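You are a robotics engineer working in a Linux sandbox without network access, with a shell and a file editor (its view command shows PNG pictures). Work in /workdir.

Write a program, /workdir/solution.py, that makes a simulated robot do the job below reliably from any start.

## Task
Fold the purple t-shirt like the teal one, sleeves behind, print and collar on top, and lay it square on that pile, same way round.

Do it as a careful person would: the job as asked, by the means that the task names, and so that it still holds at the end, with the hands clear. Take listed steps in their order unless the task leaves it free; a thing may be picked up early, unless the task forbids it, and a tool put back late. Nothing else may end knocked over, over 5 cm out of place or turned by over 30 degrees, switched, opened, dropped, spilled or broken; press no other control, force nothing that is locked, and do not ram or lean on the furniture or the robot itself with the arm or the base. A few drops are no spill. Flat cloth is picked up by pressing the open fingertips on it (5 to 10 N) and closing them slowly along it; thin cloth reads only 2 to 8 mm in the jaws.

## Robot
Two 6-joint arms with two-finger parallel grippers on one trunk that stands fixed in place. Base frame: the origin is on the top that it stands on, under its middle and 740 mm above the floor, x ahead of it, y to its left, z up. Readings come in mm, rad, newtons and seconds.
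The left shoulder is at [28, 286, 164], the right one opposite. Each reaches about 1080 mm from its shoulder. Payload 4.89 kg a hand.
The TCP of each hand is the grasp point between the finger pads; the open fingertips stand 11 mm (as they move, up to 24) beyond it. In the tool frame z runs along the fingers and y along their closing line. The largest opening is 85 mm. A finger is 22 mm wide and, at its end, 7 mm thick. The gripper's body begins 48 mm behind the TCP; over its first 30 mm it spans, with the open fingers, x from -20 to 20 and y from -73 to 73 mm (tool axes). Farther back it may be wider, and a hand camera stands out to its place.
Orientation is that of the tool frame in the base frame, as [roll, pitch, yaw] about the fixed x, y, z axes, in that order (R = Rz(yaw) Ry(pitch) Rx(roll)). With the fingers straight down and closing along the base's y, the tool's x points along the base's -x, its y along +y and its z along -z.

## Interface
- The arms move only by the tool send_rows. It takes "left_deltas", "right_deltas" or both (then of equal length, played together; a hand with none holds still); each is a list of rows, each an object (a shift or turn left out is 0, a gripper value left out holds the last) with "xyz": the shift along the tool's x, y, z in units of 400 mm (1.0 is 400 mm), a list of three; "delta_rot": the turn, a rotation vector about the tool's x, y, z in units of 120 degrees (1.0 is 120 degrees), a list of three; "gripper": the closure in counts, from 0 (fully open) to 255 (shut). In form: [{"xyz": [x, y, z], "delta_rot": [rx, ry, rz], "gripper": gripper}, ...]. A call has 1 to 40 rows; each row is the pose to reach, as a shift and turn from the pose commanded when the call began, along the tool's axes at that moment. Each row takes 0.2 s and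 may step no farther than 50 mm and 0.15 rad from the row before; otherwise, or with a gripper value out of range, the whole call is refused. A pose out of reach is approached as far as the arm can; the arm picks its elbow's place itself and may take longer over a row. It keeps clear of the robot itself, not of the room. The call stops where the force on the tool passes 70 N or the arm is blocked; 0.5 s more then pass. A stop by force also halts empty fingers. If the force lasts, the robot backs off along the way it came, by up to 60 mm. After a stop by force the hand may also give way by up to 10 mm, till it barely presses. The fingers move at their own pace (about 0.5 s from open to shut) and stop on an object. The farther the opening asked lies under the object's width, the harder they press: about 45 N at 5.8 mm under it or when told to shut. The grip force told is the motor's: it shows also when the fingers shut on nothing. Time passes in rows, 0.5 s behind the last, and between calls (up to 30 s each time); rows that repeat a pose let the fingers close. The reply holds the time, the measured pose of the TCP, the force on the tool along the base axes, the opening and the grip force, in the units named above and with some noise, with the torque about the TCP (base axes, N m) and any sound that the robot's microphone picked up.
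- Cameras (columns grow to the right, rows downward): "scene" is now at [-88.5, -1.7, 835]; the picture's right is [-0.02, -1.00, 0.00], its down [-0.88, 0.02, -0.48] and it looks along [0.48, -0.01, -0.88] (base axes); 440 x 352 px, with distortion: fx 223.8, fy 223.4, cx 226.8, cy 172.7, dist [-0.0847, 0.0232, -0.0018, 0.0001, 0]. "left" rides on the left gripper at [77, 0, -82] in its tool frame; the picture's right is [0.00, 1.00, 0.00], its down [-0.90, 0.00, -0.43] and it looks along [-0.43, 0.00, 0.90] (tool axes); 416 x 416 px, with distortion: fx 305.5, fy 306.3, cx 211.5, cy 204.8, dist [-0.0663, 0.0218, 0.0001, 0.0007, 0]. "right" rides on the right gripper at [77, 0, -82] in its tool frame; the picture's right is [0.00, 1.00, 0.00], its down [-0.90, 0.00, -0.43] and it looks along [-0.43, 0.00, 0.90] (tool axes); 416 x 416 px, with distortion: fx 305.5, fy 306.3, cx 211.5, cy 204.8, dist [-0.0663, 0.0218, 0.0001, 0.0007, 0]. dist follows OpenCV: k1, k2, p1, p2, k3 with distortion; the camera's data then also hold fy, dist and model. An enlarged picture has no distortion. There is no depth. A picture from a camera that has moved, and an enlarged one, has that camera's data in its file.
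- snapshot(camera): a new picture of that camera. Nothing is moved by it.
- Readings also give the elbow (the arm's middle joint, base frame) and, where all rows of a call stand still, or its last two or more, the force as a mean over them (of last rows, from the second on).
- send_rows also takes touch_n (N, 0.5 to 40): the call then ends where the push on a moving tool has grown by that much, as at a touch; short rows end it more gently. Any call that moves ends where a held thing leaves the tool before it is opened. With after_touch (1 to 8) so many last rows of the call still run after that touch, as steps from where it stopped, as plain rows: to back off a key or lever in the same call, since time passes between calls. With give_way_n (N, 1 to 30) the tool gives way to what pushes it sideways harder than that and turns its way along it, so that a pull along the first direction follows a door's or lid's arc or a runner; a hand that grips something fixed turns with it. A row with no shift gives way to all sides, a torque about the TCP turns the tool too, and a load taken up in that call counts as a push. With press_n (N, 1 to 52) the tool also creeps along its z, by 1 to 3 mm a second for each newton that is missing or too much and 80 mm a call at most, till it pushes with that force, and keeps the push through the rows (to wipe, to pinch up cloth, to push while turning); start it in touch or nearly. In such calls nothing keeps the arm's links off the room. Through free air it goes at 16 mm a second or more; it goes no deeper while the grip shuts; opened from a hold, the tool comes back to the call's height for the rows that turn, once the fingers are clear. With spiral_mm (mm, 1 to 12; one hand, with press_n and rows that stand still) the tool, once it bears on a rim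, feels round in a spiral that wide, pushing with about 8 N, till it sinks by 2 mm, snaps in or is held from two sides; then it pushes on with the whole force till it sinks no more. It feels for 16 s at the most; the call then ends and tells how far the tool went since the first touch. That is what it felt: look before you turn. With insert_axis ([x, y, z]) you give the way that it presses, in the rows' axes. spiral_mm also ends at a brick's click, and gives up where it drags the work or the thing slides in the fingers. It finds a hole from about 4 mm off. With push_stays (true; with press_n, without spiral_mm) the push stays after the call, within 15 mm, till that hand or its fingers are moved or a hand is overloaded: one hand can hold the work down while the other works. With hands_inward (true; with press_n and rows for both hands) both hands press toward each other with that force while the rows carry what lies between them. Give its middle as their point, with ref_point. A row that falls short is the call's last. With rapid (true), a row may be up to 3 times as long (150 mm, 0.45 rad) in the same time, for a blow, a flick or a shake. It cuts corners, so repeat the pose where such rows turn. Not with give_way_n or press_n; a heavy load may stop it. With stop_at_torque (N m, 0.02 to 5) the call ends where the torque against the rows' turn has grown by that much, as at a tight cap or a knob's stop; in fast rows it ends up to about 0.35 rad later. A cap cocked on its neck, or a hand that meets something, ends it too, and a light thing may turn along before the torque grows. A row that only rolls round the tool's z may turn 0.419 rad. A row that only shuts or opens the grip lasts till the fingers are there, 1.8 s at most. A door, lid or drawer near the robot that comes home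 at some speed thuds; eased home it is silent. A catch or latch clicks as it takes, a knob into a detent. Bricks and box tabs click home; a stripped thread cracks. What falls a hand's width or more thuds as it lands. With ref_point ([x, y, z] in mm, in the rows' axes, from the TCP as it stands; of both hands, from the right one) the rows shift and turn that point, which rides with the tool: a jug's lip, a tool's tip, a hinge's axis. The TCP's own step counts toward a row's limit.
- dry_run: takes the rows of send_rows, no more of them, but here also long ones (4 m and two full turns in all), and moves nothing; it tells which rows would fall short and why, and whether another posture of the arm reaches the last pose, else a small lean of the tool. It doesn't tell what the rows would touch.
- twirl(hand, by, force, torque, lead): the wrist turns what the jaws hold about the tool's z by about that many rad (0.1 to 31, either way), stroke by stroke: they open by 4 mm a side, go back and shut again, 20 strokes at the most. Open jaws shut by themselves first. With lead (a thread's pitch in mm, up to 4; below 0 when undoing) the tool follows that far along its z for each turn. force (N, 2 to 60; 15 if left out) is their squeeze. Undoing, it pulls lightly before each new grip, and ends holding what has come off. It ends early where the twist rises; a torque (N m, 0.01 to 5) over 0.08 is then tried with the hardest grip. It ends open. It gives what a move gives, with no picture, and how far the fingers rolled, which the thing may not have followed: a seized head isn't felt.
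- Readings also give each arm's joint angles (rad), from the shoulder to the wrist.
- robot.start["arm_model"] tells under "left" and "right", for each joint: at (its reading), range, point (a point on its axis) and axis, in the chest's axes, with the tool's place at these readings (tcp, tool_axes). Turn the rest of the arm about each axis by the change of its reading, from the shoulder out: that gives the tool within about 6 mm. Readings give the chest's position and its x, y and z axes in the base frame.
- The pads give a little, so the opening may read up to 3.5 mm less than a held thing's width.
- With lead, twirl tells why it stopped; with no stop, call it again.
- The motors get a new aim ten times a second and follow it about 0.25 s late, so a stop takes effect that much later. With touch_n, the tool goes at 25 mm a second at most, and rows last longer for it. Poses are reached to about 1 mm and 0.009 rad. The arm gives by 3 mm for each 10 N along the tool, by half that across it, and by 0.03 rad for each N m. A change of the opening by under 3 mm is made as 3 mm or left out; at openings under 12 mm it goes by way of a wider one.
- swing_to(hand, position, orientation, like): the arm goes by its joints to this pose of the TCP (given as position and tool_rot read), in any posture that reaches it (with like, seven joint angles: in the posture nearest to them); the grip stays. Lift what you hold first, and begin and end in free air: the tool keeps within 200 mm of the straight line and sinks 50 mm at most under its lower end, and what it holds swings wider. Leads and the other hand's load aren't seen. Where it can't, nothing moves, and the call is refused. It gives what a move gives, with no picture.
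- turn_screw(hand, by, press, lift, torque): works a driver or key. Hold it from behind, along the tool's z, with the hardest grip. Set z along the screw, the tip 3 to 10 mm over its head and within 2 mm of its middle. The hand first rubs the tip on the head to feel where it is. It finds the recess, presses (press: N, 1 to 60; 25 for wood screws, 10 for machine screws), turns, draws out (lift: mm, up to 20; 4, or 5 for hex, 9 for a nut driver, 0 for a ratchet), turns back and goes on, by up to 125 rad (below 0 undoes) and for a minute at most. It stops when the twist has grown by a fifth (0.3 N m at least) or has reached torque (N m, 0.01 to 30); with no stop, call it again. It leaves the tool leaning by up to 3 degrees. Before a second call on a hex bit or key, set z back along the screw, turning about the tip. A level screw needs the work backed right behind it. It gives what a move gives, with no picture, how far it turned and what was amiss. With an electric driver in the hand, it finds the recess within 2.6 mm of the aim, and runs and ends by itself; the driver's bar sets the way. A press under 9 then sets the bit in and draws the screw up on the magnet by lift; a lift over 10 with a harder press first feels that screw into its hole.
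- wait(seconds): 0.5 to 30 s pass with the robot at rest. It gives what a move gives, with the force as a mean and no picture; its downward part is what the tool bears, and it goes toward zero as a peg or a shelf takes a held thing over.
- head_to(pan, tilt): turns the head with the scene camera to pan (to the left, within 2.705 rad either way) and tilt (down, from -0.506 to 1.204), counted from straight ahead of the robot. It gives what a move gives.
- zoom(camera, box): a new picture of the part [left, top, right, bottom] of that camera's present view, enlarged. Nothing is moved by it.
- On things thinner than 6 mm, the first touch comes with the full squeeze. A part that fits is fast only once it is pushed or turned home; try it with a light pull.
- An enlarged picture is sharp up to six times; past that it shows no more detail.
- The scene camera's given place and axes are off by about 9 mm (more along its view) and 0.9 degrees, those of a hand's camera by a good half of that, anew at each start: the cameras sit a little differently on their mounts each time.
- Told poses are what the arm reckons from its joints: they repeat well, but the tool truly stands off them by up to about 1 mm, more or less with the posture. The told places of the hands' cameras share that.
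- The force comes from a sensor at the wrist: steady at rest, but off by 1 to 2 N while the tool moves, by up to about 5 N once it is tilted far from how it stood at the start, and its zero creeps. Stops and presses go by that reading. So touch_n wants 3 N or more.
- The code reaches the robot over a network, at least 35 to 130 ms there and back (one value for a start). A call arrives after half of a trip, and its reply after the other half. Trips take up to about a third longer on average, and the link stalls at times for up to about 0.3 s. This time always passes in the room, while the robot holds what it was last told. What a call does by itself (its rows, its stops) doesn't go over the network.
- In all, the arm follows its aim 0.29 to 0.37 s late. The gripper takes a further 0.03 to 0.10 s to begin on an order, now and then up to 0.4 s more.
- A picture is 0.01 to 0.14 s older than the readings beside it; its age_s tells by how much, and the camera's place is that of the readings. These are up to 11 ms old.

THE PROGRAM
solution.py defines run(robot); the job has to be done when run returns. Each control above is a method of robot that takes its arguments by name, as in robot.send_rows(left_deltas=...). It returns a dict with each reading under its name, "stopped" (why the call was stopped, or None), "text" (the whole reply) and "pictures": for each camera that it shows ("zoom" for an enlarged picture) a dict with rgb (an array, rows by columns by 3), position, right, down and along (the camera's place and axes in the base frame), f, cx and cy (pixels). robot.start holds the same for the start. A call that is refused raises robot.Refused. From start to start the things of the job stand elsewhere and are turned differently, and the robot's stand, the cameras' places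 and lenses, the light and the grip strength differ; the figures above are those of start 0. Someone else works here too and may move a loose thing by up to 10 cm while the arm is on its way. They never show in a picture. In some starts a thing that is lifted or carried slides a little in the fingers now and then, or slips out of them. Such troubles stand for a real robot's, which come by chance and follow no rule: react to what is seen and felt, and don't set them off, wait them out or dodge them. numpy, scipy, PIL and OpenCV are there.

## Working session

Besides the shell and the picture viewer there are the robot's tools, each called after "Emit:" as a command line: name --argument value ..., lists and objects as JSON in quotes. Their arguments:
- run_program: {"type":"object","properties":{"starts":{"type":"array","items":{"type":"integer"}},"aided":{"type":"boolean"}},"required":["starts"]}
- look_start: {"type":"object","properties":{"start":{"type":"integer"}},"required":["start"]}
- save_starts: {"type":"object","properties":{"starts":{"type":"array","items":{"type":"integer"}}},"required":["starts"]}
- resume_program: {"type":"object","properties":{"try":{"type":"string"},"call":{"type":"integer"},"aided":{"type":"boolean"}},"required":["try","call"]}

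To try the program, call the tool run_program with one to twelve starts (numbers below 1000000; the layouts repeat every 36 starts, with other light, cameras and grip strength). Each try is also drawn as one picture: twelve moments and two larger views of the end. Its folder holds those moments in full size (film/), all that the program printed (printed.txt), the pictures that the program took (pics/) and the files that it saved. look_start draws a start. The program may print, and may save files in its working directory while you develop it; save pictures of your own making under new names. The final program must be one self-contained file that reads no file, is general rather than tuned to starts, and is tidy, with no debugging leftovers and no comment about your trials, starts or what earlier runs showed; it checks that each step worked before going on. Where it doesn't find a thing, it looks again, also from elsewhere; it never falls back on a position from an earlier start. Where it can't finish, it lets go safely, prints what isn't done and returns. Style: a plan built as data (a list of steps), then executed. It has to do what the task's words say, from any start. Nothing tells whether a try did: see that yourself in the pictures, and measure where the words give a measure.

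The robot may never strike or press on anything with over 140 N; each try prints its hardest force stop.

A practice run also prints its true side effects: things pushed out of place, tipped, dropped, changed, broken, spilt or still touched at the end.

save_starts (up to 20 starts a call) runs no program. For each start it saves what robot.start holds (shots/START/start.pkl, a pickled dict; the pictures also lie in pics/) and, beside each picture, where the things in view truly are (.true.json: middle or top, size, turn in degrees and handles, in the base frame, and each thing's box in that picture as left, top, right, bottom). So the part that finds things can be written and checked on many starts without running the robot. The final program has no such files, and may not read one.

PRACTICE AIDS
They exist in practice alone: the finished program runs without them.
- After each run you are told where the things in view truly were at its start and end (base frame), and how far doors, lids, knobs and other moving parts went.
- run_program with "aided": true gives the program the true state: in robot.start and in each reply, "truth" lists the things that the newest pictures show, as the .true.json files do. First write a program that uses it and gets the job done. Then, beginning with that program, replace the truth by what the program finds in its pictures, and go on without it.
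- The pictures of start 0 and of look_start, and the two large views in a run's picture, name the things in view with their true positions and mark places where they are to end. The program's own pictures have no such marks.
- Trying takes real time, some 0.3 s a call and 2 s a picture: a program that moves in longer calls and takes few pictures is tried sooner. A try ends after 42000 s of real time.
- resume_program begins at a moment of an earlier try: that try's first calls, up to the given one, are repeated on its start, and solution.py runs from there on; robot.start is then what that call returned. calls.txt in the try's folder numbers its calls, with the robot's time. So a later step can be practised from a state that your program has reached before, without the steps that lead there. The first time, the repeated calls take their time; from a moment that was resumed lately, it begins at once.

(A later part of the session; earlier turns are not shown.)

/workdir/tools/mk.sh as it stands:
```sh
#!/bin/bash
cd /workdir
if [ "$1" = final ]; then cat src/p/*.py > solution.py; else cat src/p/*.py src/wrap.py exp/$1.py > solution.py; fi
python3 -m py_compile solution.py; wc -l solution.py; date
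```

```bash
cd /workdir; cat src/p/5_steps.py src/p/6_plan.py
```

```text
# ---------------------------------------------------------------- the steps

SIDE_GAP = 66  # from the packet's middle line to each hand
FOLDING_TILTS = {0.5: 0, 0.25: 0.5, 0.0: 1}  # of a hand at the end of a fold, with their costs
STACKING_TILTS = {(0.6, 0.6): 0, (0.9, 0.6): 0.1, (1.2, 0.6): 0.4, (0.3, 0.3): 0.5, (0.0, 0.0): 1}  # first, last


class Job:
    """What is known of the table, and the steps that work on it."""

    def __init__(self, robot):
        self.rig = Rig(robot)
        self.edge = self.pile = self.site = None
        self.side = {}       # for each hand, the sign of the site's u on its side
        self.holder = None   # the hand that the shirt hangs from
        self.spin = 0.0      # how far that hand is turned
        self.cuff = None     # where to pick the shirt up, if that is known
        self.outline = self.hem = self.body = None
        self.tries = 0       # how often the present step has failed

    # ---- looking

    def look_at_pile(self):
        view = self.rig.look(vec(-130, -560), vec(self.edge, 560))
        rough = Outline(view, view.colour("teal"), PILE_TOP, "teal shirt")
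        pile = find_pile(self.rig.look(rough.cells.min(0) - 50, rough.cells.max(0) + 50))
        if abs(pile.width - PILE_WIDTH) > 12 or abs(pile.length - PILE_LENGTH) > 12:
            raise Trouble("the teal shirt is partly hidden")
        return pile

    def follow_pile(self):
        """Takes note of where the pile is now, if all of it can be seen."""
        with suppress(Trouble):
            self.pile = self.look_at_pile()

    def look_at_shirt(self, height=CLOTH_TOP):
        """Clears the view and finds the shirt's outline."""
        self.rig.park()
        view = self.rig.look(vec(0, -520), vec(self.edge + 40, 520))
        rough = Outline(view, view.colour("purple"), height, "purple shirt")
        view = self.rig.look(rough.cells.min(0) - 30, rough.cells.max(0) + 30)
        self.outline = Outline(view, view.colour("purple"), height, "purple shirt")
        return self.outline

    def calibrate(self):
        """Finds how the scene camera sits on its mount, by showing it the fingertips."""
        rig = self.rig
        rig.robot.head_to(pan=0.0, tilt=HEAD_TILT)
        rig.head = rig.robot.snapshot(camera="scene")["pictures"]["scene"]
        sightings = []
        for x, y, heading in ((430, 200, QUARTER), (220, 130, 2.2)):
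            rig.move({hand: (vec(x, y * SIDE[hand], 170 + 30 * self.tries), aim(-heading * SIDE[hand], 0.8))
                      for hand in HANDS}, opening=0, rest=1)
            for hand in HANDS:
                position, rotation = rig.measured(hand)
                picture = rig.zoom(box_corners(position - 70, position + 70))
                pixel, match = find_fingertips(picture, position, rotation)
                if match > 0.6:
                    sightings.append((picture, position, pixel))
        if len(sightings) < 3:
            raise Trouble("the scene camera does not show the fingertips")
        rig.error = mount_error(sightings)

    def survey(self):
        """Finds the table's edge and the pile. An arm that hides the pile is parked farther aside."""
        rig = self.rig
        for aside in ([], ["left"], ["right"]):
            rig.parking = {hand: (ASIDE if hand in aside else PARKED)[hand] for hand in HANDS}
            rig.park()
            self.edge = find_table_edge(rig.look(vec(240, -300), vec(770, 300)))
            with suppress(Trouble):
                self.pile = self.look_at_pile()
                break
        else:
            raise Trouble("the teal shirt is not in full view")
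        self.site = choose_site(self.edge, self.pile)
        self.side = {hand: SIDE[hand] * int(np.sign(self.site.u[1])) for hand in HANDS}
        self.holder = min(HANDS, key=self.side.get)

    # ---- spreading the shirt

    def hanging_pose(self, hand, spin=0.0):
        return vec(min(370, self.edge - 110), 60 * SIDE[hand], 620), aim(SIDE[hand] * (spin - 0.35))

    def watching_pose(self, hand, heading):
        """The free hand's pose for looking at the hanging shirt's lower end."""
        heading *= -SIDE[hand]
        camera = self.hanging_pose(OTHER[hand])[0] - 330 * toward(heading) - 330 * UP
        return camera - aim(heading, 0.55).apply(HAND_CAMERA), aim(heading, 0.55)

    def find_grips(self):
        """Places to pick the shirt up by, cuffs first, as (point, closing direction)."""
        rig, hand = self.rig, self.holder
        outline = self.look_at_shirt(3)
        sightings = [find_corners(outline)]
        for shift in (50, -50):
            above = vec(max(outline.middle[0] - 23, 170), np.clip(outline.middle[1] + shift * SIDE[hand], -200, 200), 370)
            rig.move({hand: (above, aim(0)), OTHER[hand]: ASIDE[OTHER[hand]]},
                     opening=FULL_OPENING, rest=1)
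            with suppress(Trouble):
                view = rig.hand_view(hand)
                sightings.append(find_corners(Outline(view, view.colour("purple"), 3, "purple shirt")))
        corners = rank_corners(sightings)
        if self.cuff is not None:
            corners.sort(key=lambda corner: length(corner.point - self.cuff))
        grips = []
        for corner in corners:
            point = corner.point + 38 * corner.edge + (6 + 4 * self.tries) * corner.inward
            if off_pile(self.pile, point) > 0:
                point = self.off_the_pile(point, corner.inward, 33)
            grips.append((point, bearing(corner.inward)))
        return [(at(point, 3 if off_pile(self.pile, point) > 0 else PILE_TOP + 15), closing)
                for point, closing in grips + [(outline.middle, QUARTER)]
                if point[0] < self.edge - 20 and not -20 < off_pile(self.pile, point) < 33]

    def hang_up(self):
        """Lifts the shirt by one place, so that it hangs free."""
        rig, hand = self.rig, self.holder
        for point, closing in self.find_grips():
            with suppress(OutOfReach):
                lifting = [(point, LEVEL), (at(point, 220), LEVEL)]
                hold = pick_up(rig, lambda *_: lifting, {None: 0}, closing, 45, [hand])
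                break
        else:
            raise Trouble("the hand cannot get at the shirt")
        self.cuff = None
        rig.move(hold.waypoints()[3], {hand: self.hanging_pose(hand)})

    def look_round(self, spin):
        """Spins the hanging shirt and gives the free hand's sights of it, from its side round to the front."""
        rig, holder, taker = self.rig, self.holder, OTHER[self.holder]
        self.spin = np.clip(spin, -3.1, 2.7)
        sights = []
        for heading in (1.6, 2.05, 2.5):
            rig.move({holder: self.hanging_pose(holder, self.spin), taker: self.watching_pose(taker, heading)},
                     opening=None, rest=1 if sights else 9)
            sights.append(sight_hanging(rig.hand_view(taker), rig.position(holder) - 350 * UP, 200, 250))
        return sights

    def face_print(self):
        """Spins the hanging shirt till its print faces the free hand, unless a fold hides it."""
        for spin in (0.0, -3.0, -1.5, 1.5):
            sights = self.look_round(spin)
            areas = [sight.print_area for sight in sights]
            if max(areas) > 0 and np.median(areas) < PLAIN_PRINT:
                sights = self.look_round(spin + 0.7 * np.sign(areas[0] - areas[2]))
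            plain = [sight for sight in sights if sight.print_area > PLAIN_PRINT]
            if len(plain) > 1:
                return plain
        return sights

    def take_lowest(self, sights):
        """The free hand takes the lowest corner that it has seen. Whether it got it."""
        rig, hand = self.rig, OTHER[self.holder]
        grip, tip = rig.position(self.holder), triangulate(sights)
        if length(at(tip - grip, 0)) > 130 or tip[2] < 50:
            return False
        heading = -SIDE[hand] * np.clip(-SIDE[hand] * bearing(grip - tip), 1.6, 2.35)
        rotation = aim(heading, np.interp(tip[2], (70, 140), (0.85, 0.55)))
        rig.move({hand: (tip + 25 * UP - 90 * toward(heading), rotation)}, opening=76, rest=1)
        with suppress(Trouble):
            tip = triangulate(sights + 2 * [sight_hanging(rig.hand_view(hand), tip + 10 * UP, 30, 50)])
        rig.move({hand: (tip + 25 * UP, rotation)}, step=35)
        with suppress(Trouble):
            rig.shut([hand], [0])
            return True
        rig.move({hand: (tip + 25 * UP - 120 * toward(heading), rotation)}, opening=FULL_OPENING, rest=8)
        return False

    def take_sleeves(self):
        """Takes the lowest corner under the print. If the shirt hangs by a sleeve, that is the other one."""
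        sights = self.face_print()
        for _ in range(4):
            if self.take_lowest(sights):
                return
            sights = self.look_round(self.spin - np.copysign(0.5, self.spin))
        raise Trouble("the free hand did not get the lowest corner")

    def lay_out(self):
        """Stretches the shirt between its sleeves and lays it out so that its hem lies flat."""
        rig, holder, taker = self.rig, self.holder, OTHER[self.holder]
        span = length(rig.position(holder) - rig.position(taker)) - 5
        away = self.site.v[0] > 0
        hem = vec(min(self.edge - 42, 470) if away else 270, np.clip(self.site.point(0, 200)[1], -70, 70))
        to_pile = vec(0, np.sign(self.pile.frame.origin[1]))
        flank = hem + BODY_WIDTH / 2 * to_pile - 80 * self.site.v
        frame = Frame(hem + self.off_the_pile(flank, -to_pile, 0) - flank, 0.0 if away else np.pi)
        nearest = 175 + max(abs(frame.origin[1]) - 70, 0)
        rotations = {holder: self.hanging_pose(holder, np.clip(self.spin, -2.1, 2.0))[1], taker: aim(-SIDE[taker] * QUARTER, 1.4)}
        laying = []
        for ahead, height in trailing_curve(CUFF_TO_HEM, 70):
            centre = frame.point(0, ahead - 290, FINGERTIPS + max(height, 55))
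            centre[0] = max(centre[0], nearest)
            half = frame.u * (span / 2 if height > 120 else 195)
            laying.append({hand: (centre + self.side[hand] * half, rotations[hand]) for hand in HANDS})
        middle = (rig.position(holder) + rig.position(taker)) / 2
        start = (laying[0][holder][0] + laying[0][taker][0]) / 2
        waypoints = []
        for share in (1 / 3, 2 / 3):
            half = 0.45 * span * (self.side[taker] * frame.u * np.sin(share * QUARTER) - UP * np.cos(share * QUARTER))
            centre = middle + share * (start - middle)
            turning = between(taker, rig.pose[taker], (centre + half, rotations[taker]), share)[1]
            waypoints.append({holder: (centre - half, rotations[holder]), taker: (centre + half, turning)})
        rig.move(*waypoints, laying[0], rest=3)
        rig.move(*laying[1:], step=40)
        rig.release(dict.fromkeys(HANDS, 20 * UP), 50)

    def check_hem(self):
        """If a hand held a corner of the hem, the sleeve that it should have held trails instead."""
        outline = self.look_at_shirt()
        angle = np.pi if self.site.v[0] > 0 else 0.0
        try:
            self.hem = find_hem(outline, angle)
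        except Trouble:
            self.cuff = outline.rim[np.argmin(outline.rim @ toward(angle))]
            self.holder = OTHER[self.holder]
            raise

    def turn_over(self):
        """Lifts the shirt by the corners of its hem and lays it on its face, on the site."""
        self.follow_pile()
        site = self.site = choose_site(self.edge, self.pile)
        frame, corners = self.hem
        grips = {}
        for hand, side in self.side.items():
            point = at(corners[-side], 4) + (10 + 4 * self.tries) * frame.v + 14 * side * frame.u
            grips[hand] = self.off_the_pile(point, side * frame.u, 24)
        gap = length(grips["left"] - grips["right"]) + 8
        turn = wrap(site.angle + np.pi - frame.angle)
        hem = site.local(frame.origin)[1]
        curve = [(hem - 50, 170), (hem - 90, 330), (hem - 60, 460)]
        curve += [(22 + ahead, 8 + height) for ahead, height in trailing_curve(BODY_LENGTH - 26, 60)]

        def route(hand, tilt):
            return [(grips[hand], LEVEL)] + [
                (site.point(self.side[hand] * gap / 2, v, z), tipped(-site.v, tilt * max(z - 170, 0) / 290, turn))
                for v, z in curve]

        hold = pick_up(self.rig, route, {0.0: 0, 0.4: 0.2, 0.7: 0.6}, frame.angle, 36)
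        hold.advance(4, rest=3)
        hold.advance(step=40)
        hold.slip_off(32)

    def check_spread(self):
        self.cuff = self.site.point(205 * self.side[self.holder], 285)
        outline = self.look_at_shirt()
        if shows_print(outline):
            self.holder = OTHER[self.holder]
            raise Trouble("the shirt lies face up, so the hands have to swap sleeves")
        body = self.body = find_body(outline, self.site.angle, 200)
        if np.abs(body.edges[1] - body.edges[-1] - BODY_WIDTH).max() > 36:
            raise Trouble("the shirt does not lie spread out")
        for hand, side in self.side.items():
            self.holder, self.cuff = OTHER[hand], body.frame.point(-205 * side, 285)
            find_cuff(outline, body.frame, side, self.edge)
        self.cuff = None

    # ---- folding

    def off_the_pile(self, point, way, room):
        """The point, moved along way till the fingers have that much room beside the pile."""
        for _ in range(10):
            if off_pile(self.pile, point) < room:
                point = point + 4 * way
        return point

    def fold_side(self, hand, height):
        """Folds the side by that hand onto the back, by the cuff and the hem's corner."""
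        side, frame = self.side[hand], self.body.frame
        self.follow_pile()

        def mirrored(u, v, crease, shift, z):
            start = self.off_the_pile(frame.point(u - 5 * side * self.tries, v, 4), -side * frame.u, 45)
            return start, frame.point(2 * side * crease - frame.local(start)[0], v + shift, z)

        u, v = find_cuff(self.outline, frame, side, self.edge)
        sleeve = mirrored(u, v, 94 + 0.22 * (side * u - 193), -8, height)
        hem = frame.local(self.body.corners[side])[1]
        styles = {(tilt, inset): cost + (inset - 15) / 15
                  for tilt, cost in FOLDING_TILTS.items() for inset in (15, 45)}

        def route(which, style):
            tilt, inset = style
            corner = mirrored(side * (BODY_WIDTH / 2 - 13), hem + inset, 93, 0, 10)
            near, far = sorted((corner, sleeve), key=lambda fold: fold[0][0])
            return fold_track(*(near if which == hand else far), tilt)

        hold = pick_up(self.rig, route, styles, frame.angle + QUARTER, 32)
        hold.advance()
        hold.slip_off(24)

    def fold_left(self):
        self.fold_side("left", 14)

    def check_left(self):
        side, outline = self.side["left"], self.look_at_shirt()
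        body = self.body = find_body(outline, self.site.angle, 200, folded=[side])
        widths = body.edges[1] - body.edges[-1]
        if widths.min() < 210 or (side * body.frame.local(outline.rim)[0]).max() > 125:
            raise Trouble("the left side is not folded in")

    def fold_right(self):
        self.fold_side("right", 22)

    def check_strip(self):
        outline = self.look_at_shirt(8)
        body = self.body = find_body(outline, self.site.angle, 250, folded=[1, -1])
        widths = body.edges[1] - body.edges[-1]
        if widths.min() < 135 or np.ptp(body.frame.local(outline.rim)[0]) > PACKET_WIDTH + 35:
            raise Trouble("the sides are not folded in")

    def fold_hem(self):
        """Folds the hem up over the shoulders, first drawing them onto the table if they overhang."""
        rig, frame = self.rig, self.body.frame
        drag = max(frame.point(0, BODY_LENGTH)[0] - self.edge + 20, 0)
        drag *= drag > 15
        collar = BODY_LENGTH - drag if drag else min(frame.local(self.outline.rim)[1].max(), BODY_LENGTH + 15)
        top = 80 + 1.15 * drag
        styles = {(tilt, 10 + 4 * self.tries + more): cost + more / 25
                  for tilt, cost in FOLDING_TILTS.items() for more in (0, 10, 22)}

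        def route(hand, style):
            tilt, inside = style
            u, end = self.side[hand] * SIDE_GAP, collar - 42 + inside
            start = frame.point(u, frame.local(self.body.corners[self.side[hand]])[1] + inside, 7)
            if not drag:
                return fold_track(start, frame.point(u, end, 20), tilt)
            curve = [(inside + 15, top / 2, 0), (inside + 5, top, 0), (end - 230, max(0.85 * top, 150), 0),
                     (end - 130, 140, 0), (end - 60, 85, 0), (end - 20, 45, 0.6), (end, 20, 1)]
            return [(start, LEVEL)] + [(frame.point(u, v, z), tipped(frame.v, share * tilt)) for v, z, share in curve]

        hold = pick_up(rig, route, styles, frame.angle, 40)
        if drag:
            hold.advance(5, step=36, rest=1)
            collar = self.sight_collar(frame, collar)
        hold.advance()
        hold.slip_off(24)

    def sight_collar(self, frame, expected):
        """The v at which the hands' cameras see the shirt end."""
        ends = []
        for hand in HANDS:
            with suppress(Trouble):
                view = self.rig.hand_view(hand)
                u, v = frame.local(Outline(view, view.colour("purple"), CLOTH_TOP, "purple shirt").rim)
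                ends.append(v[np.abs(u) < 75].max(initial=0))
        return np.clip(max(ends, default=expected), expected - 40, expected + 60)

    def check_packet(self):
        outline = self.look_at_shirt(12)
        _, width, depth = outline.box(self.site.angle)
        if abs(width - PACKET_WIDTH - 3) > 32 or abs(depth - PACKET_LENGTH) > 40 or shows_print(outline):
            raise Trouble("the shirt is not folded to the size of the pile")

    def stack(self):
        """Lifts the packet by its fold and lays it on the pile, which turns the print up."""
        frame, slope = find_packet(self.outline, self.site.angle)
        hanging = PACKET_LENGTH - 25
        styles = {(gap, swing, *tilts): cost + (SIDE_GAP - gap) / 12 + 1.5 * swing
                  for tilts, cost in STACKING_TILTS.items() for gap in (SIDE_GAP, 42) for swing in (0, 0.45, 0.9)}

        def route(hand, style):
            """Where the fold is askew, the hands keep the packet's middle line straight."""
            gap, swing, first_tilt, last_tilt = style
            pile, u = self.pile.frame, self.side[hand] * gap
            track = [(frame.point(u, 11 + slope * u, 12), LEVEL), (frame.point(u, 50, 130 - slope * u), LEVEL),
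                     (frame.point(u, 110, hanging + 115 - slope * u), LEVEL)]
            for ahead, height in [(hanging + 30, hanging + 50)] + trailing_curve(hanging, 25)[1:]:
                share = min(height / hanging, 1)
                tilt = last_tilt + share * (first_tilt - last_tilt)
                middle = pile.point(0, 25 - PACKET_LENGTH / 2 + ahead - 20 * (tilt - last_tilt),
                                    PILE_TOP + 12 + height)
                along = slope * (pile.v - share * (pile.v + UP)) - pile.u
                aside = -np.sign(pile.origin[1]) * swing * min(share / 0.3, 1)
                track.append((middle + u * along, tipped(toward(pile.angle + np.pi + aside), tilt,
                                                         wrap(pile.angle + np.pi - frame.angle) + aside)))
            return track

        hold = pick_up(self.rig, route, styles, frame.angle, 46, stiffness=7)
        hold.advance(2, rest=1)
        self.follow_pile()
        hold.advance(1, step=40, rest=3)
        hold.advance(step=30)
        hold.slip_off(28)

    def check_pile(self):
        outline = self.look_at_shirt(PILE_TOP + 20)
        u, v = self.pile.frame.local(outline.rim)
        misses = np.array([u.max(), -u.min(), v.max(), -v.min()]) - np.repeat([PACKET_WIDTH, PACKET_LENGTH], 2) / 2
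        if np.abs(misses).max() > 32:
            raise Trouble("the shirt does not lie square on the pile")
        if not shows_print(outline):
            raise Trouble("the print does not show on top")

    def let_go(self):
        """Lays down whatever the hands hold, over the table, and leaves them open and clear of it."""
        rig, hands = self.rig, sorted(self.rig.holding)
        if hands:
            middle = np.mean([rig.position(hand) for hand in hands], axis=0)
            if middle[2] > 70:
                with suppress(Trouble):
                    shift = at(self.site.point(0, 260) - middle, 0)
                    rig.move({hand: (rig.position(hand) + shift, None) for hand in hands})
                with suppress(Trouble):
                    rig.move({hand: (at(rig.position(hand), 100), None) for hand in hands})
        low = [hand for hand in HANDS if hand in hands or rig.position(hand)[2] < 160]
        if low:
            rig.release(dict.fromkeys(low, 20 * UP), 40)


# ---------------------------------------------------------------- the plan

Step = namedtuple("Step", "name action back_to")  # when a step fails, the plan goes on from back_to

SETBACKS = 10
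PLAN = [
    Step("calibrate the scene camera", Job.calibrate, Job.calibrate),
    Step("find the pile and room to fold", Job.survey, Job.calibrate),
    Step("hang the shirt from one hand", Job.hang_up, Job.hang_up),
    Step("take it by both sleeves", Job.take_sleeves, Job.hang_up),
    Step("lay it out", Job.lay_out, Job.hang_up),
    Step("see the hem lie flat", Job.check_hem, Job.hang_up),
    Step("turn it onto its face", Job.turn_over, Job.check_hem),
    Step("see it lie spread", Job.check_spread, Job.hang_up),
    Step("fold in the left side", Job.fold_left, Job.check_spread),
    Step("see the left side folded", Job.check_left, Job.hang_up),
    Step("fold in the right side", Job.fold_right, Job.check_left),
    Step("see both sides folded", Job.check_strip, Job.hang_up),
    Step("fold up the hem", Job.fold_hem, Job.check_strip),
    Step("see the packet's size", Job.check_packet, Job.hang_up),
    Step("lay it on the pile", Job.stack, Job.check_packet),
    Step("see it lie square, print up", Job.check_pile, Job.hang_up),
]


def run(robot):
    job = Job(robot)
    actions = [step.action for step in PLAN]
    index, failures = 0, []
    while index < len(PLAN):
        step = PLAN[index]
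        job.tries = min(failures.count(step), 3)
        try:
            step.action(job)
            index += 1
        except (Trouble, robot.Refused) as trouble:
            print(f"Could not {step.name}: {trouble}.")
            with suppress(Trouble, robot.Refused):
                job.let_go()
            failures.append(step)
            if len(failures) > SETBACKS:
                print("Not done: " + "; ".join(step.name for step in PLAN[index:]) + ".")
                return
            index = actions.index(step.back_to)
    print("The purple t-shirt lies folded on the pile.")
```

```bash
cd /workdir; cat src/wrap.py exp/h1.py; tools/mk.sh h1
```

```text
# ======== development wrapper ========
import pickle, time, traceback
_out=open('log.txt','w')
def log(*a): print(*a,file=_out,flush=True)
SPY=[]; CAP=330
class Cap(Exception): pass
class Spy:
    def __init__(s,robot):
        SPY.append(s); s._r=robot; s.start=robot.start; s.Refused=robot.Refused; s.tag=''; s.kept=[]; s.t0=time.time(); s.last=robot.start; s.things={}; s.shirt=None; s.note(robot.start)
    def note(s,r):
        T=r.get('truth')
        if T:
            for t in (T['things'] if isinstance(T,dict) else T):
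                s.things[t['name']]=t
                if 'purple' in t['name']: s.shirt=t
    def __getattr__(s,name):
        def call(**k):
            if s.last['clock']>CAP: raise Cap('time cap')
            r=getattr(s._r,name)(**k); s.note(r)
            if 'left_position' in r: s.last=r
            if name=='dry_run':
                if 'short' in r['text']: log('   dry:',r['text'][:210].replace('\n',' | '))
            elif name in('snapshot','zoom'):
                for c,p in r['pictures'].items():
                    s.kept.append(dict(cam=('z'+k['camera'] if name=='zoom' else c),tag=s.tag,pic=p,truth=s.shirt,things=dict(s.things),t=s.last['clock'],err=getattr(s,'job',None) and s.job.rig.error,
                        cmd={h:(np.array(s.last[h+'_position']),Rotation.from_euler('xyz',s.last[h+'_tool_rot'])) for h in HANDS}))
            else:
                hs=[h for h in HANDS if h+'_deltas' in k]
                log(s.tag,name,len(k[hs[0]+'_deltas']) if hs else '','P' if 'press_n' in k else '','t',r['clock'],'real',round(time.time()-s.t0),r['stopped'] or '',*[f"{h[0]}{np.round(r[h+'_position']).astype(int).tolist()} w{r[h+'_width']}" for h in hs])
                if 'short' in r['text'][:400] or 'sound' in r['text'] or 'thud' in r['text']: log('      text:',[l[:200] for l in r['text'].split('\n') if 'short' in l or 'sound' in l or 'thud' in l])
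            return r
        return call
    def save(s): pickle.dump(s.kept,open('kept.pkl','wb'))

STARTS={(348, -59): 0, (293, -31): 1, (257, -36): 2, (320, -118): 3, (370, -100): 4, (320, -120): 5, (305, -124): 6, (233, -93): 7, (359, -54): 8, (410, -144): 9, (338, -99): 10, (295, -89): 11, (270, -157): 12, (236, -50): 13, (430, -115): 14, (229, -34): 15, (245, 20): 16, (314, -7): 17, (121, 156): 18, (271, 21): 19, (369, -79): 20, (131, 156): 21, (340, -122): 22, (366, -104): 23, (387, -93): 24, (420, -76): 25, (260, 73): 26, (297, -31): 27, (302, 11): 28, (156, -90): 29, (246, -111): 30, (283, -53): 31, (179, -66): 32, (262, -8): 33, (286, -64): 34, (247, -79): 35}
MOCK=False
_run=run
SETBACKS=2
def top_views(job):
    rig=job.rig; p=job.pile.frame; hand='left' if p.origin[1]>0 else 'right'; q=aim(0,QUARTER+0.3)
    for P in (at(p.origin,400)+vec(70,0),at(p.origin,400)+vec(150,-60*SIDE[hand])):
        if not rig.hindrances({hand:(P,q),OTHER[hand]:(vec(560,300*SIDE[OTHER[hand]],380),None)}):
            rig.move({hand:(P,q),OTHER[hand]:(vec(560,300*SIDE[OTHER[hand]],380),None)},opening=85,rest=1); rig.hand_view(hand); break
    rig.park()
def run(robot):
    spy=Spy(robot)
    def wrapped(f):
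        def g(job):
            spy.job=job; spy.tag=f.__name__
            try: f(job)
            except Exception as e:
                log('!!',f.__name__,repr(e)); raise
            finally:
                if f.__name__=='check_pile':
                    spy.tag='top'
                    with suppress(Trouble): top_views(job)
                spy.save()
            if f.__name__ in('survey','turn_over'): log('site',job.edge,job.pile.frame.origin.round(),round(job.pile.frame.angle,2),job.site.origin,round(job.site.angle,2))
        return g
    lp=Job.sight_collar
    def sight_collar(job,frame,expected):
        r=lp(job,frame,expected); log('COLLAR',round(expected),round(r),'x',frame.point(0,r)[0].round(),'edge',job.edge); return r
    Job.sight_collar=sight_collar
    pu=pick_up
    def pick(*a,**k):
        h=pu(*a,**k); log('WAYS',[(w.hand[0],w.style,np.round(w.rotation.apply([1,0,0])[:2],1).tolist(),np.round(w.rotation.apply(UP)[:2],2).tolist(),round(w.cost,1)) for w in h.ways]); return h
    globals()['pick_up']=pick
    W={s.action:wrapped(s.action) for s in PLAN}
    PLAN[:]=[s._replace(action=W[s.action],back_to=W[s.back_to]) for s in PLAN]
    try: _run(spy)
    except Exception as e: print(repr(e)); log(traceback.format_exc())
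    spy.save()
1361 solution.py
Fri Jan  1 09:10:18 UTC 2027
```

Emit:
run_program --starts '[2,7,12,13,15,29,21,35,16,33,28,6]' --aided true

```text
start 2: the program ran to its end; ended at 188 s after 105 calls; force stops 0; side effects: none; picture: runs/025_start2/film.png
truly, at the start (base frame, mm): purple t-shirt middle [257.0, -36.0, 24.0], its own corners (two of the hem, then the upper outer ends) [[288.0, -38.0, 1.0], [270.0, -20.0, 1.0], [203.0, -45.0, 1.0], [295.0, 37.0, 7.0]], the middle of its top edge [240.0, -95.0, 10.0], 23% lying open
truly, at the end (base frame, mm): purple t-shirt middle [143.0, 217.0, 58.0], its own corners (two of the hem, then the upper outer ends) [[77.0, 138.0, 46.0], [51.0, 244.0, 50.0], [106.0, 195.0, 51.0], [99.0, 219.0, 46.0]], the middle of its top edge [25.0, 199.0, 43.0], 26% lying open
The purple t-shirt lies folded on the pile.

start 7: the program ran to its end; ended at 188 s after 139 calls; force stops 0; side effects: none; picture: runs/025_start7/film.png
truly, at the start (base frame, mm): purple t-shirt middle [233.0, -93.0, 24.0], its own corners (two of the hem, then the upper outer ends) [[260.0, -79.0, 1.0], [236.0, -72.0, 1.0], [190.0, -126.0, 1.0], [231.0, -10.0, 7.0]], the middle of its top edge [246.0, -152.0, 10.0], 23% lying open
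truly, at the end (base frame, mm): purple t-shirt middle [221.0, 116.0, 58.0], its own corners (two of the hem, then the upper outer ends) [[114.0, 47.0, 47.0], [171.0, 173.0, 43.0], [174.0, 129.0, 50.0], [185.0, 130.0, 47.0]], the middle of its top edge [96.0, 142.0, 43.0], 29% lying open
The purple t-shirt lies folded on the pile.

start 12: the program ran to its end; ended at 189 s after 107 calls; force stops 0; side effects: none; picture: runs/025_start12/film.png
truly, at the start (base frame, mm): purple t-shirt middle [270.0, -157.0, 24.0], its own corners (two of the hem, then the upper outer ends) [[299.0, -148.0, 1.0], [276.0, -137.0, 1.0], [222.0, -182.0, 1.0], [282.0, -75.0, 7.0]], the middle of its top edge [272.0, -217.0, 10.0], 23% lying open; folded teal t-shirt middle [207.0, 218.0, 31.0], turned 71.0 degrees; folded yellow t-shirt middle [209.0, 212.0, 10.0], turned 69.0 degrees
truly, at the end (base frame, mm): purple t-shirt middle [225.0, 209.0, 57.0], its own corners (two of the hem, then the upper outer ends) [[103.0, 155.0, 49.0], [170.0, 278.0, 44.0], [255.0, 239.0, 50.0], [160.0, 228.0, 48.0]], the middle of its top edge [107.0, 267.0, 43.0], 30% lying open
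The purple t-shirt lies folded on the pile.

start 13: the program ran to its end; ended at 197 s after 104 calls; force stops 0; side effects: none; picture: runs/025_start13/film.png
truly, at the start (base frame, mm): purple t-shirt middle [236.0, -50.0, 24.0], its own corners (two of the hem, then the upper outer ends) [[262.0, -34.0, 1.0], [237.0, -29.0, 1.0], [197.0, -88.0, 1.0], [225.0, 32.0, 7.0]], the middle of its top edge [256.0, -107.0, 10.0], 23% lying open
truly, at the end (base frame, mm): purple t-shirt middle [213.0, 221.0, 59.0], its own corners (two of the hem, then the upper outer ends) [[158.0, 130.0, 45.0], [155.0, 264.0, 52.0], [146.0, 204.0, 51.0], [175.0, 228.0, 50.0]], the middle of its top edge [76.0, 212.0, 38.0], 30% lying open
The purple t-shirt lies folded on the pile.

start 15: the program ran to its end; ended at 192 s after 104 calls; force stops 0; side effects: none; picture: runs/025_start15/film.png
truly, at the start (base frame, mm): purple t-shirt middle [229.0, -34.0, 24.0], its own corners (two of the hem, then the upper outer ends) [[259.0, -28.0, 1.0], [237.0, -15.0, 1.0], [179.0, -56.0, 1.0], [248.0, 46.0, 7.0]], the middle of its top edge [227.0, -95.0, 10.0], 23% lying open
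truly, at the end (base frame, mm): purple t-shirt middle [225.0, 231.0, 59.0], its own corners (two of the hem, then the upper outer ends) [[148.0, 197.0, 43.0], [200.0, 275.0, 43.0], [178.0, 258.0, 43.0], [147.0, 226.0, 43.0]], the middle of its top edge [87.0, 245.0, 39.0], 30% lying open
The purple t-shirt lies folded on the pile.

start 29: the program ran to its end; ended at 266 s after 152 calls; force stops 0; side effects: none; picture: runs/025_start29/film.png
truly, at the start (base frame, mm): purple t-shirt middle [156.0, -90.0, 24.0], its own corners (two of the hem, then the upper outer ends) [[185.0, -80.0, 1.0], [162.0, -70.0, 1.0], [110.0, -118.0, 1.0], [164.0, -8.0, 7.0]], the middle of its top edge [162.0, -151.0, 10.0], 23% lying open; folded teal t-shirt middle [241.0, 245.0, 31.0], turned 91.0 degrees; folded yellow t-shirt middle [243.0, 242.0, 10.0], turned 89.0 degrees
truly, at the end (base frame, mm): purple t-shirt middle [182.0, -40.0, 18.0], its own corners (two of the hem, then the upper outer ends) [[154.0, -278.0, 12.0], [250.0, -119.0, 7.0], [189.0, 136.0, 6.0], [256.0, -79.0, 2.0]], the middle of its top edge [187.0, 100.0, 6.0], 31% lying open
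Could not see the packet's size: the shirt is not folded to the size of the pile.
Could not see the hem lie flat: the hem does not lie flat.
Could not see the hem lie flat: the hem does not lie flat.
Not done: see the hem lie flat; turn it onto its face; see it lie spread; fold in the left side; see the left side folded; fold in the right side; see both sides folded; fold up the hem; see the packet's size; lay it on the pile; see it lie square, print up.

start 21: the program ran to its end; ended at 202 s after 132 calls; force stops 0; side effects: none; picture: runs/025_start21/film.png
truly, at the start (base frame, mm): purple t-shirt middle [131.0, 156.0, 24.0], its own corners (two of the hem, then the upper outer ends) [[106.0, 138.0, 1.0], [131.0, 136.0, 1.0], [167.0, 196.0, 1.0], [146.0, 75.0, 7.0]], the middle of its top edge [108.0, 213.0, 10.0], 24% lying open; folded teal t-shirt middle [250.0, -232.0, 31.0], turned -107.0 degrees; folded yellow t-shirt middle [248.0, -227.0, 10.0], turned -110.0 degrees
truly, at the end (base frame, mm): purple t-shirt middle [230.0, -225.0, 57.0], its own corners (two of the hem, then the upper outer ends) [[336.0, -184.0, 51.0], [280.0, -298.0, 43.0], [221.0, -224.0, 49.0], [293.0, -206.0, 48.0]], the middle of its top edge [346.0, -295.0, 43.0], 31% lying open
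The purple t-shirt lies folded on the pile.

start 35: the program ran to its end; ended at 195 s after 150 calls; force stops 0; side effects: none; picture: runs/025_start35/film.png
truly, at the start (base frame, mm): purple t-shirt middle [247.0, -79.0, 24.0], its own corners (two of the hem, then the upper outer ends) [[278.0, -78.0, 1.0], [259.0, -62.0, 1.0], [194.0, -91.0, 1.0], [280.0, -3.0, 7.0]], the middle of its top edge [234.0, -138.0, 10.0], 23% lying open; folded teal t-shirt middle [230.0, 201.0, 31.0], turned 74.0 degrees; folded yellow t-shirt middle [232.0, 197.0, 10.0], turned 71.0 degrees
truly, at the end (base frame, mm): purple t-shirt middle [252.0, 195.0, 57.0], its own corners (two of the hem, then the upper outer ends) [[176.0, 154.0, 43.0], [221.0, 282.0, 45.0], [214.0, 207.0, 56.0], [222.0, 210.0, 47.0]], the middle of its top edge [122.0, 255.0, 39.0], 31% lying open
The purple t-shirt lies folded on the pile.

start 16: the program ran to its end; ended at 202 s after 125 calls; force stops 0; side effects: none; picture: runs/025_start16/film.png
truly, at the start (base frame, mm): purple t-shirt middle [245.0, 20.0, 24.0], its own corners (two of the hem, then the upper outer ends) [[275.0, 15.0, 1.0], [259.0, 35.0, 1.0], [190.0, 18.0, 1.0], [291.0, 88.0, 7.0]], the middle of its top edge [221.0, -36.0, 10.0], 24% lying open; folded teal t-shirt middle [303.0, 352.0, 31.0], turned 116.0 degrees; folded yellow t-shirt middle [307.0, 352.0, 10.0], turned 113.0 degrees
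truly, at the end (base frame, mm): purple t-shirt middle [318.0, 363.0, 57.0], its own corners (two of the hem, then the upper outer ends) [[276.0, 297.0, 48.0], [239.0, 376.0, 43.0], [269.0, 314.0, 61.0], [269.0, 369.0, 57.0]], the middle of its top edge [202.0, 310.0, 43.0], 29% lying open
The purple t-shirt lies folded on the pile.

start 33: the program ran to its end; ended at 190 s after 122 calls; force stops 0; side effects: none; picture: runs/025_start33/film.png
truly, at the start (base frame, mm): purple t-shirt middle [262.0, -8.0, 24.0], its own corners (two of the hem, then the upper outer ends) [[293.0, -5.0, 1.0], [273.0, 10.0, 1.0], [210.0, -22.0, 1.0], [292.0, 69.0, 7.0]], the middle of its top edge [252.0, -67.0, 10.0], 23% lying open; folded teal t-shirt middle [324.0, 418.0, 31.0], turned 88.0 degrees; folded yellow t-shirt middle [326.0, 418.0, 10.0], turned 85.0 degrees
truly, at the end (base frame, mm): purple t-shirt middle [332.0, 420.0, 57.0], its own corners (two of the hem, then the upper outer ends) [[248.0, 341.0, 43.0], [296.0, 460.0, 43.0], [280.0, 403.0, 58.0], [285.0, 448.0, 43.0]], the middle of its top edge [203.0, 435.0, 37.0], 31% lying open
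The purple t-shirt lies folded on the pile.

start 28: the program ran to its end; ended at 262 s after 152 calls; force stops 0; side effects: none; picture: runs/025_start28/film.png
truly, at the start (base frame, mm): purple t-shirt middle [302.0, 11.0, 24.0], its own corners (two of the hem, then the upper outer ends) [[332.0, 8.0, 1.0], [316.0, 27.0, 1.0], [248.0, 6.0, 1.0], [344.0, 82.0, 7.0]], the middle of its top edge [281.0, -46.0, 10.0], 23% lying open
truly, at the end (base frame, mm): purple t-shirt middle [240.0, -28.0, 11.0], its own corners (two of the hem, then the upper outer ends) [[156.0, 69.0, 17.0], [365.0, -6.0, 7.0], [171.0, -264.0, 17.0], [394.0, 110.0, 3.0]], the middle of its top edge [340.0, -149.0, 6.0], 50% lying open
Could not lay it on the pile: a move fell short (out of reach).
Could not see the packet's size: the shirt is not folded to the size of the pile.
Could not see the hem lie flat: the hem does not lie flat.
Not done: see the hem lie flat; turn it onto its face; see it lie spread; fold in the left side; see the left side folded; fold in the right side; see both sides folded; fold up the hem; see the packet's size; lay it on the pile; see it lie square, print up.

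start 6: the program ran to its end; ended at 200 s after 157 calls; force stops 0; side effects: none; picture: runs/025_start6/film.png
truly, at the start (base frame, mm): purple t-shirt middle [305.0, -124.0, 24.0], its own corners (two of the hem, then the upper outer ends) [[335.0, -127.0, 1.0], [318.0, -108.0, 1.0], [251.0, -129.0, 1.0], [347.0, -53.0, 7.0]], the middle of its top edge [284.0, -181.0, 10.0], 24% lying open; folded teal t-shirt middle [216.0, 180.0, 31.0], turned 69.0 degrees
truly, at the end (base frame, mm): purple t-shirt middle [232.0, 172.0, 57.0], its own corners (two of the hem, then the upper outer ends) [[154.0, 165.0, 44.0], [172.0, 278.0, 45.0], [185.0, 168.0, 59.0], [201.0, 206.0, 52.0]], the middle of its top edge [123.0, 234.0, 43.0], 31% lying open
The purple t-shirt lies folded on the pile.
```

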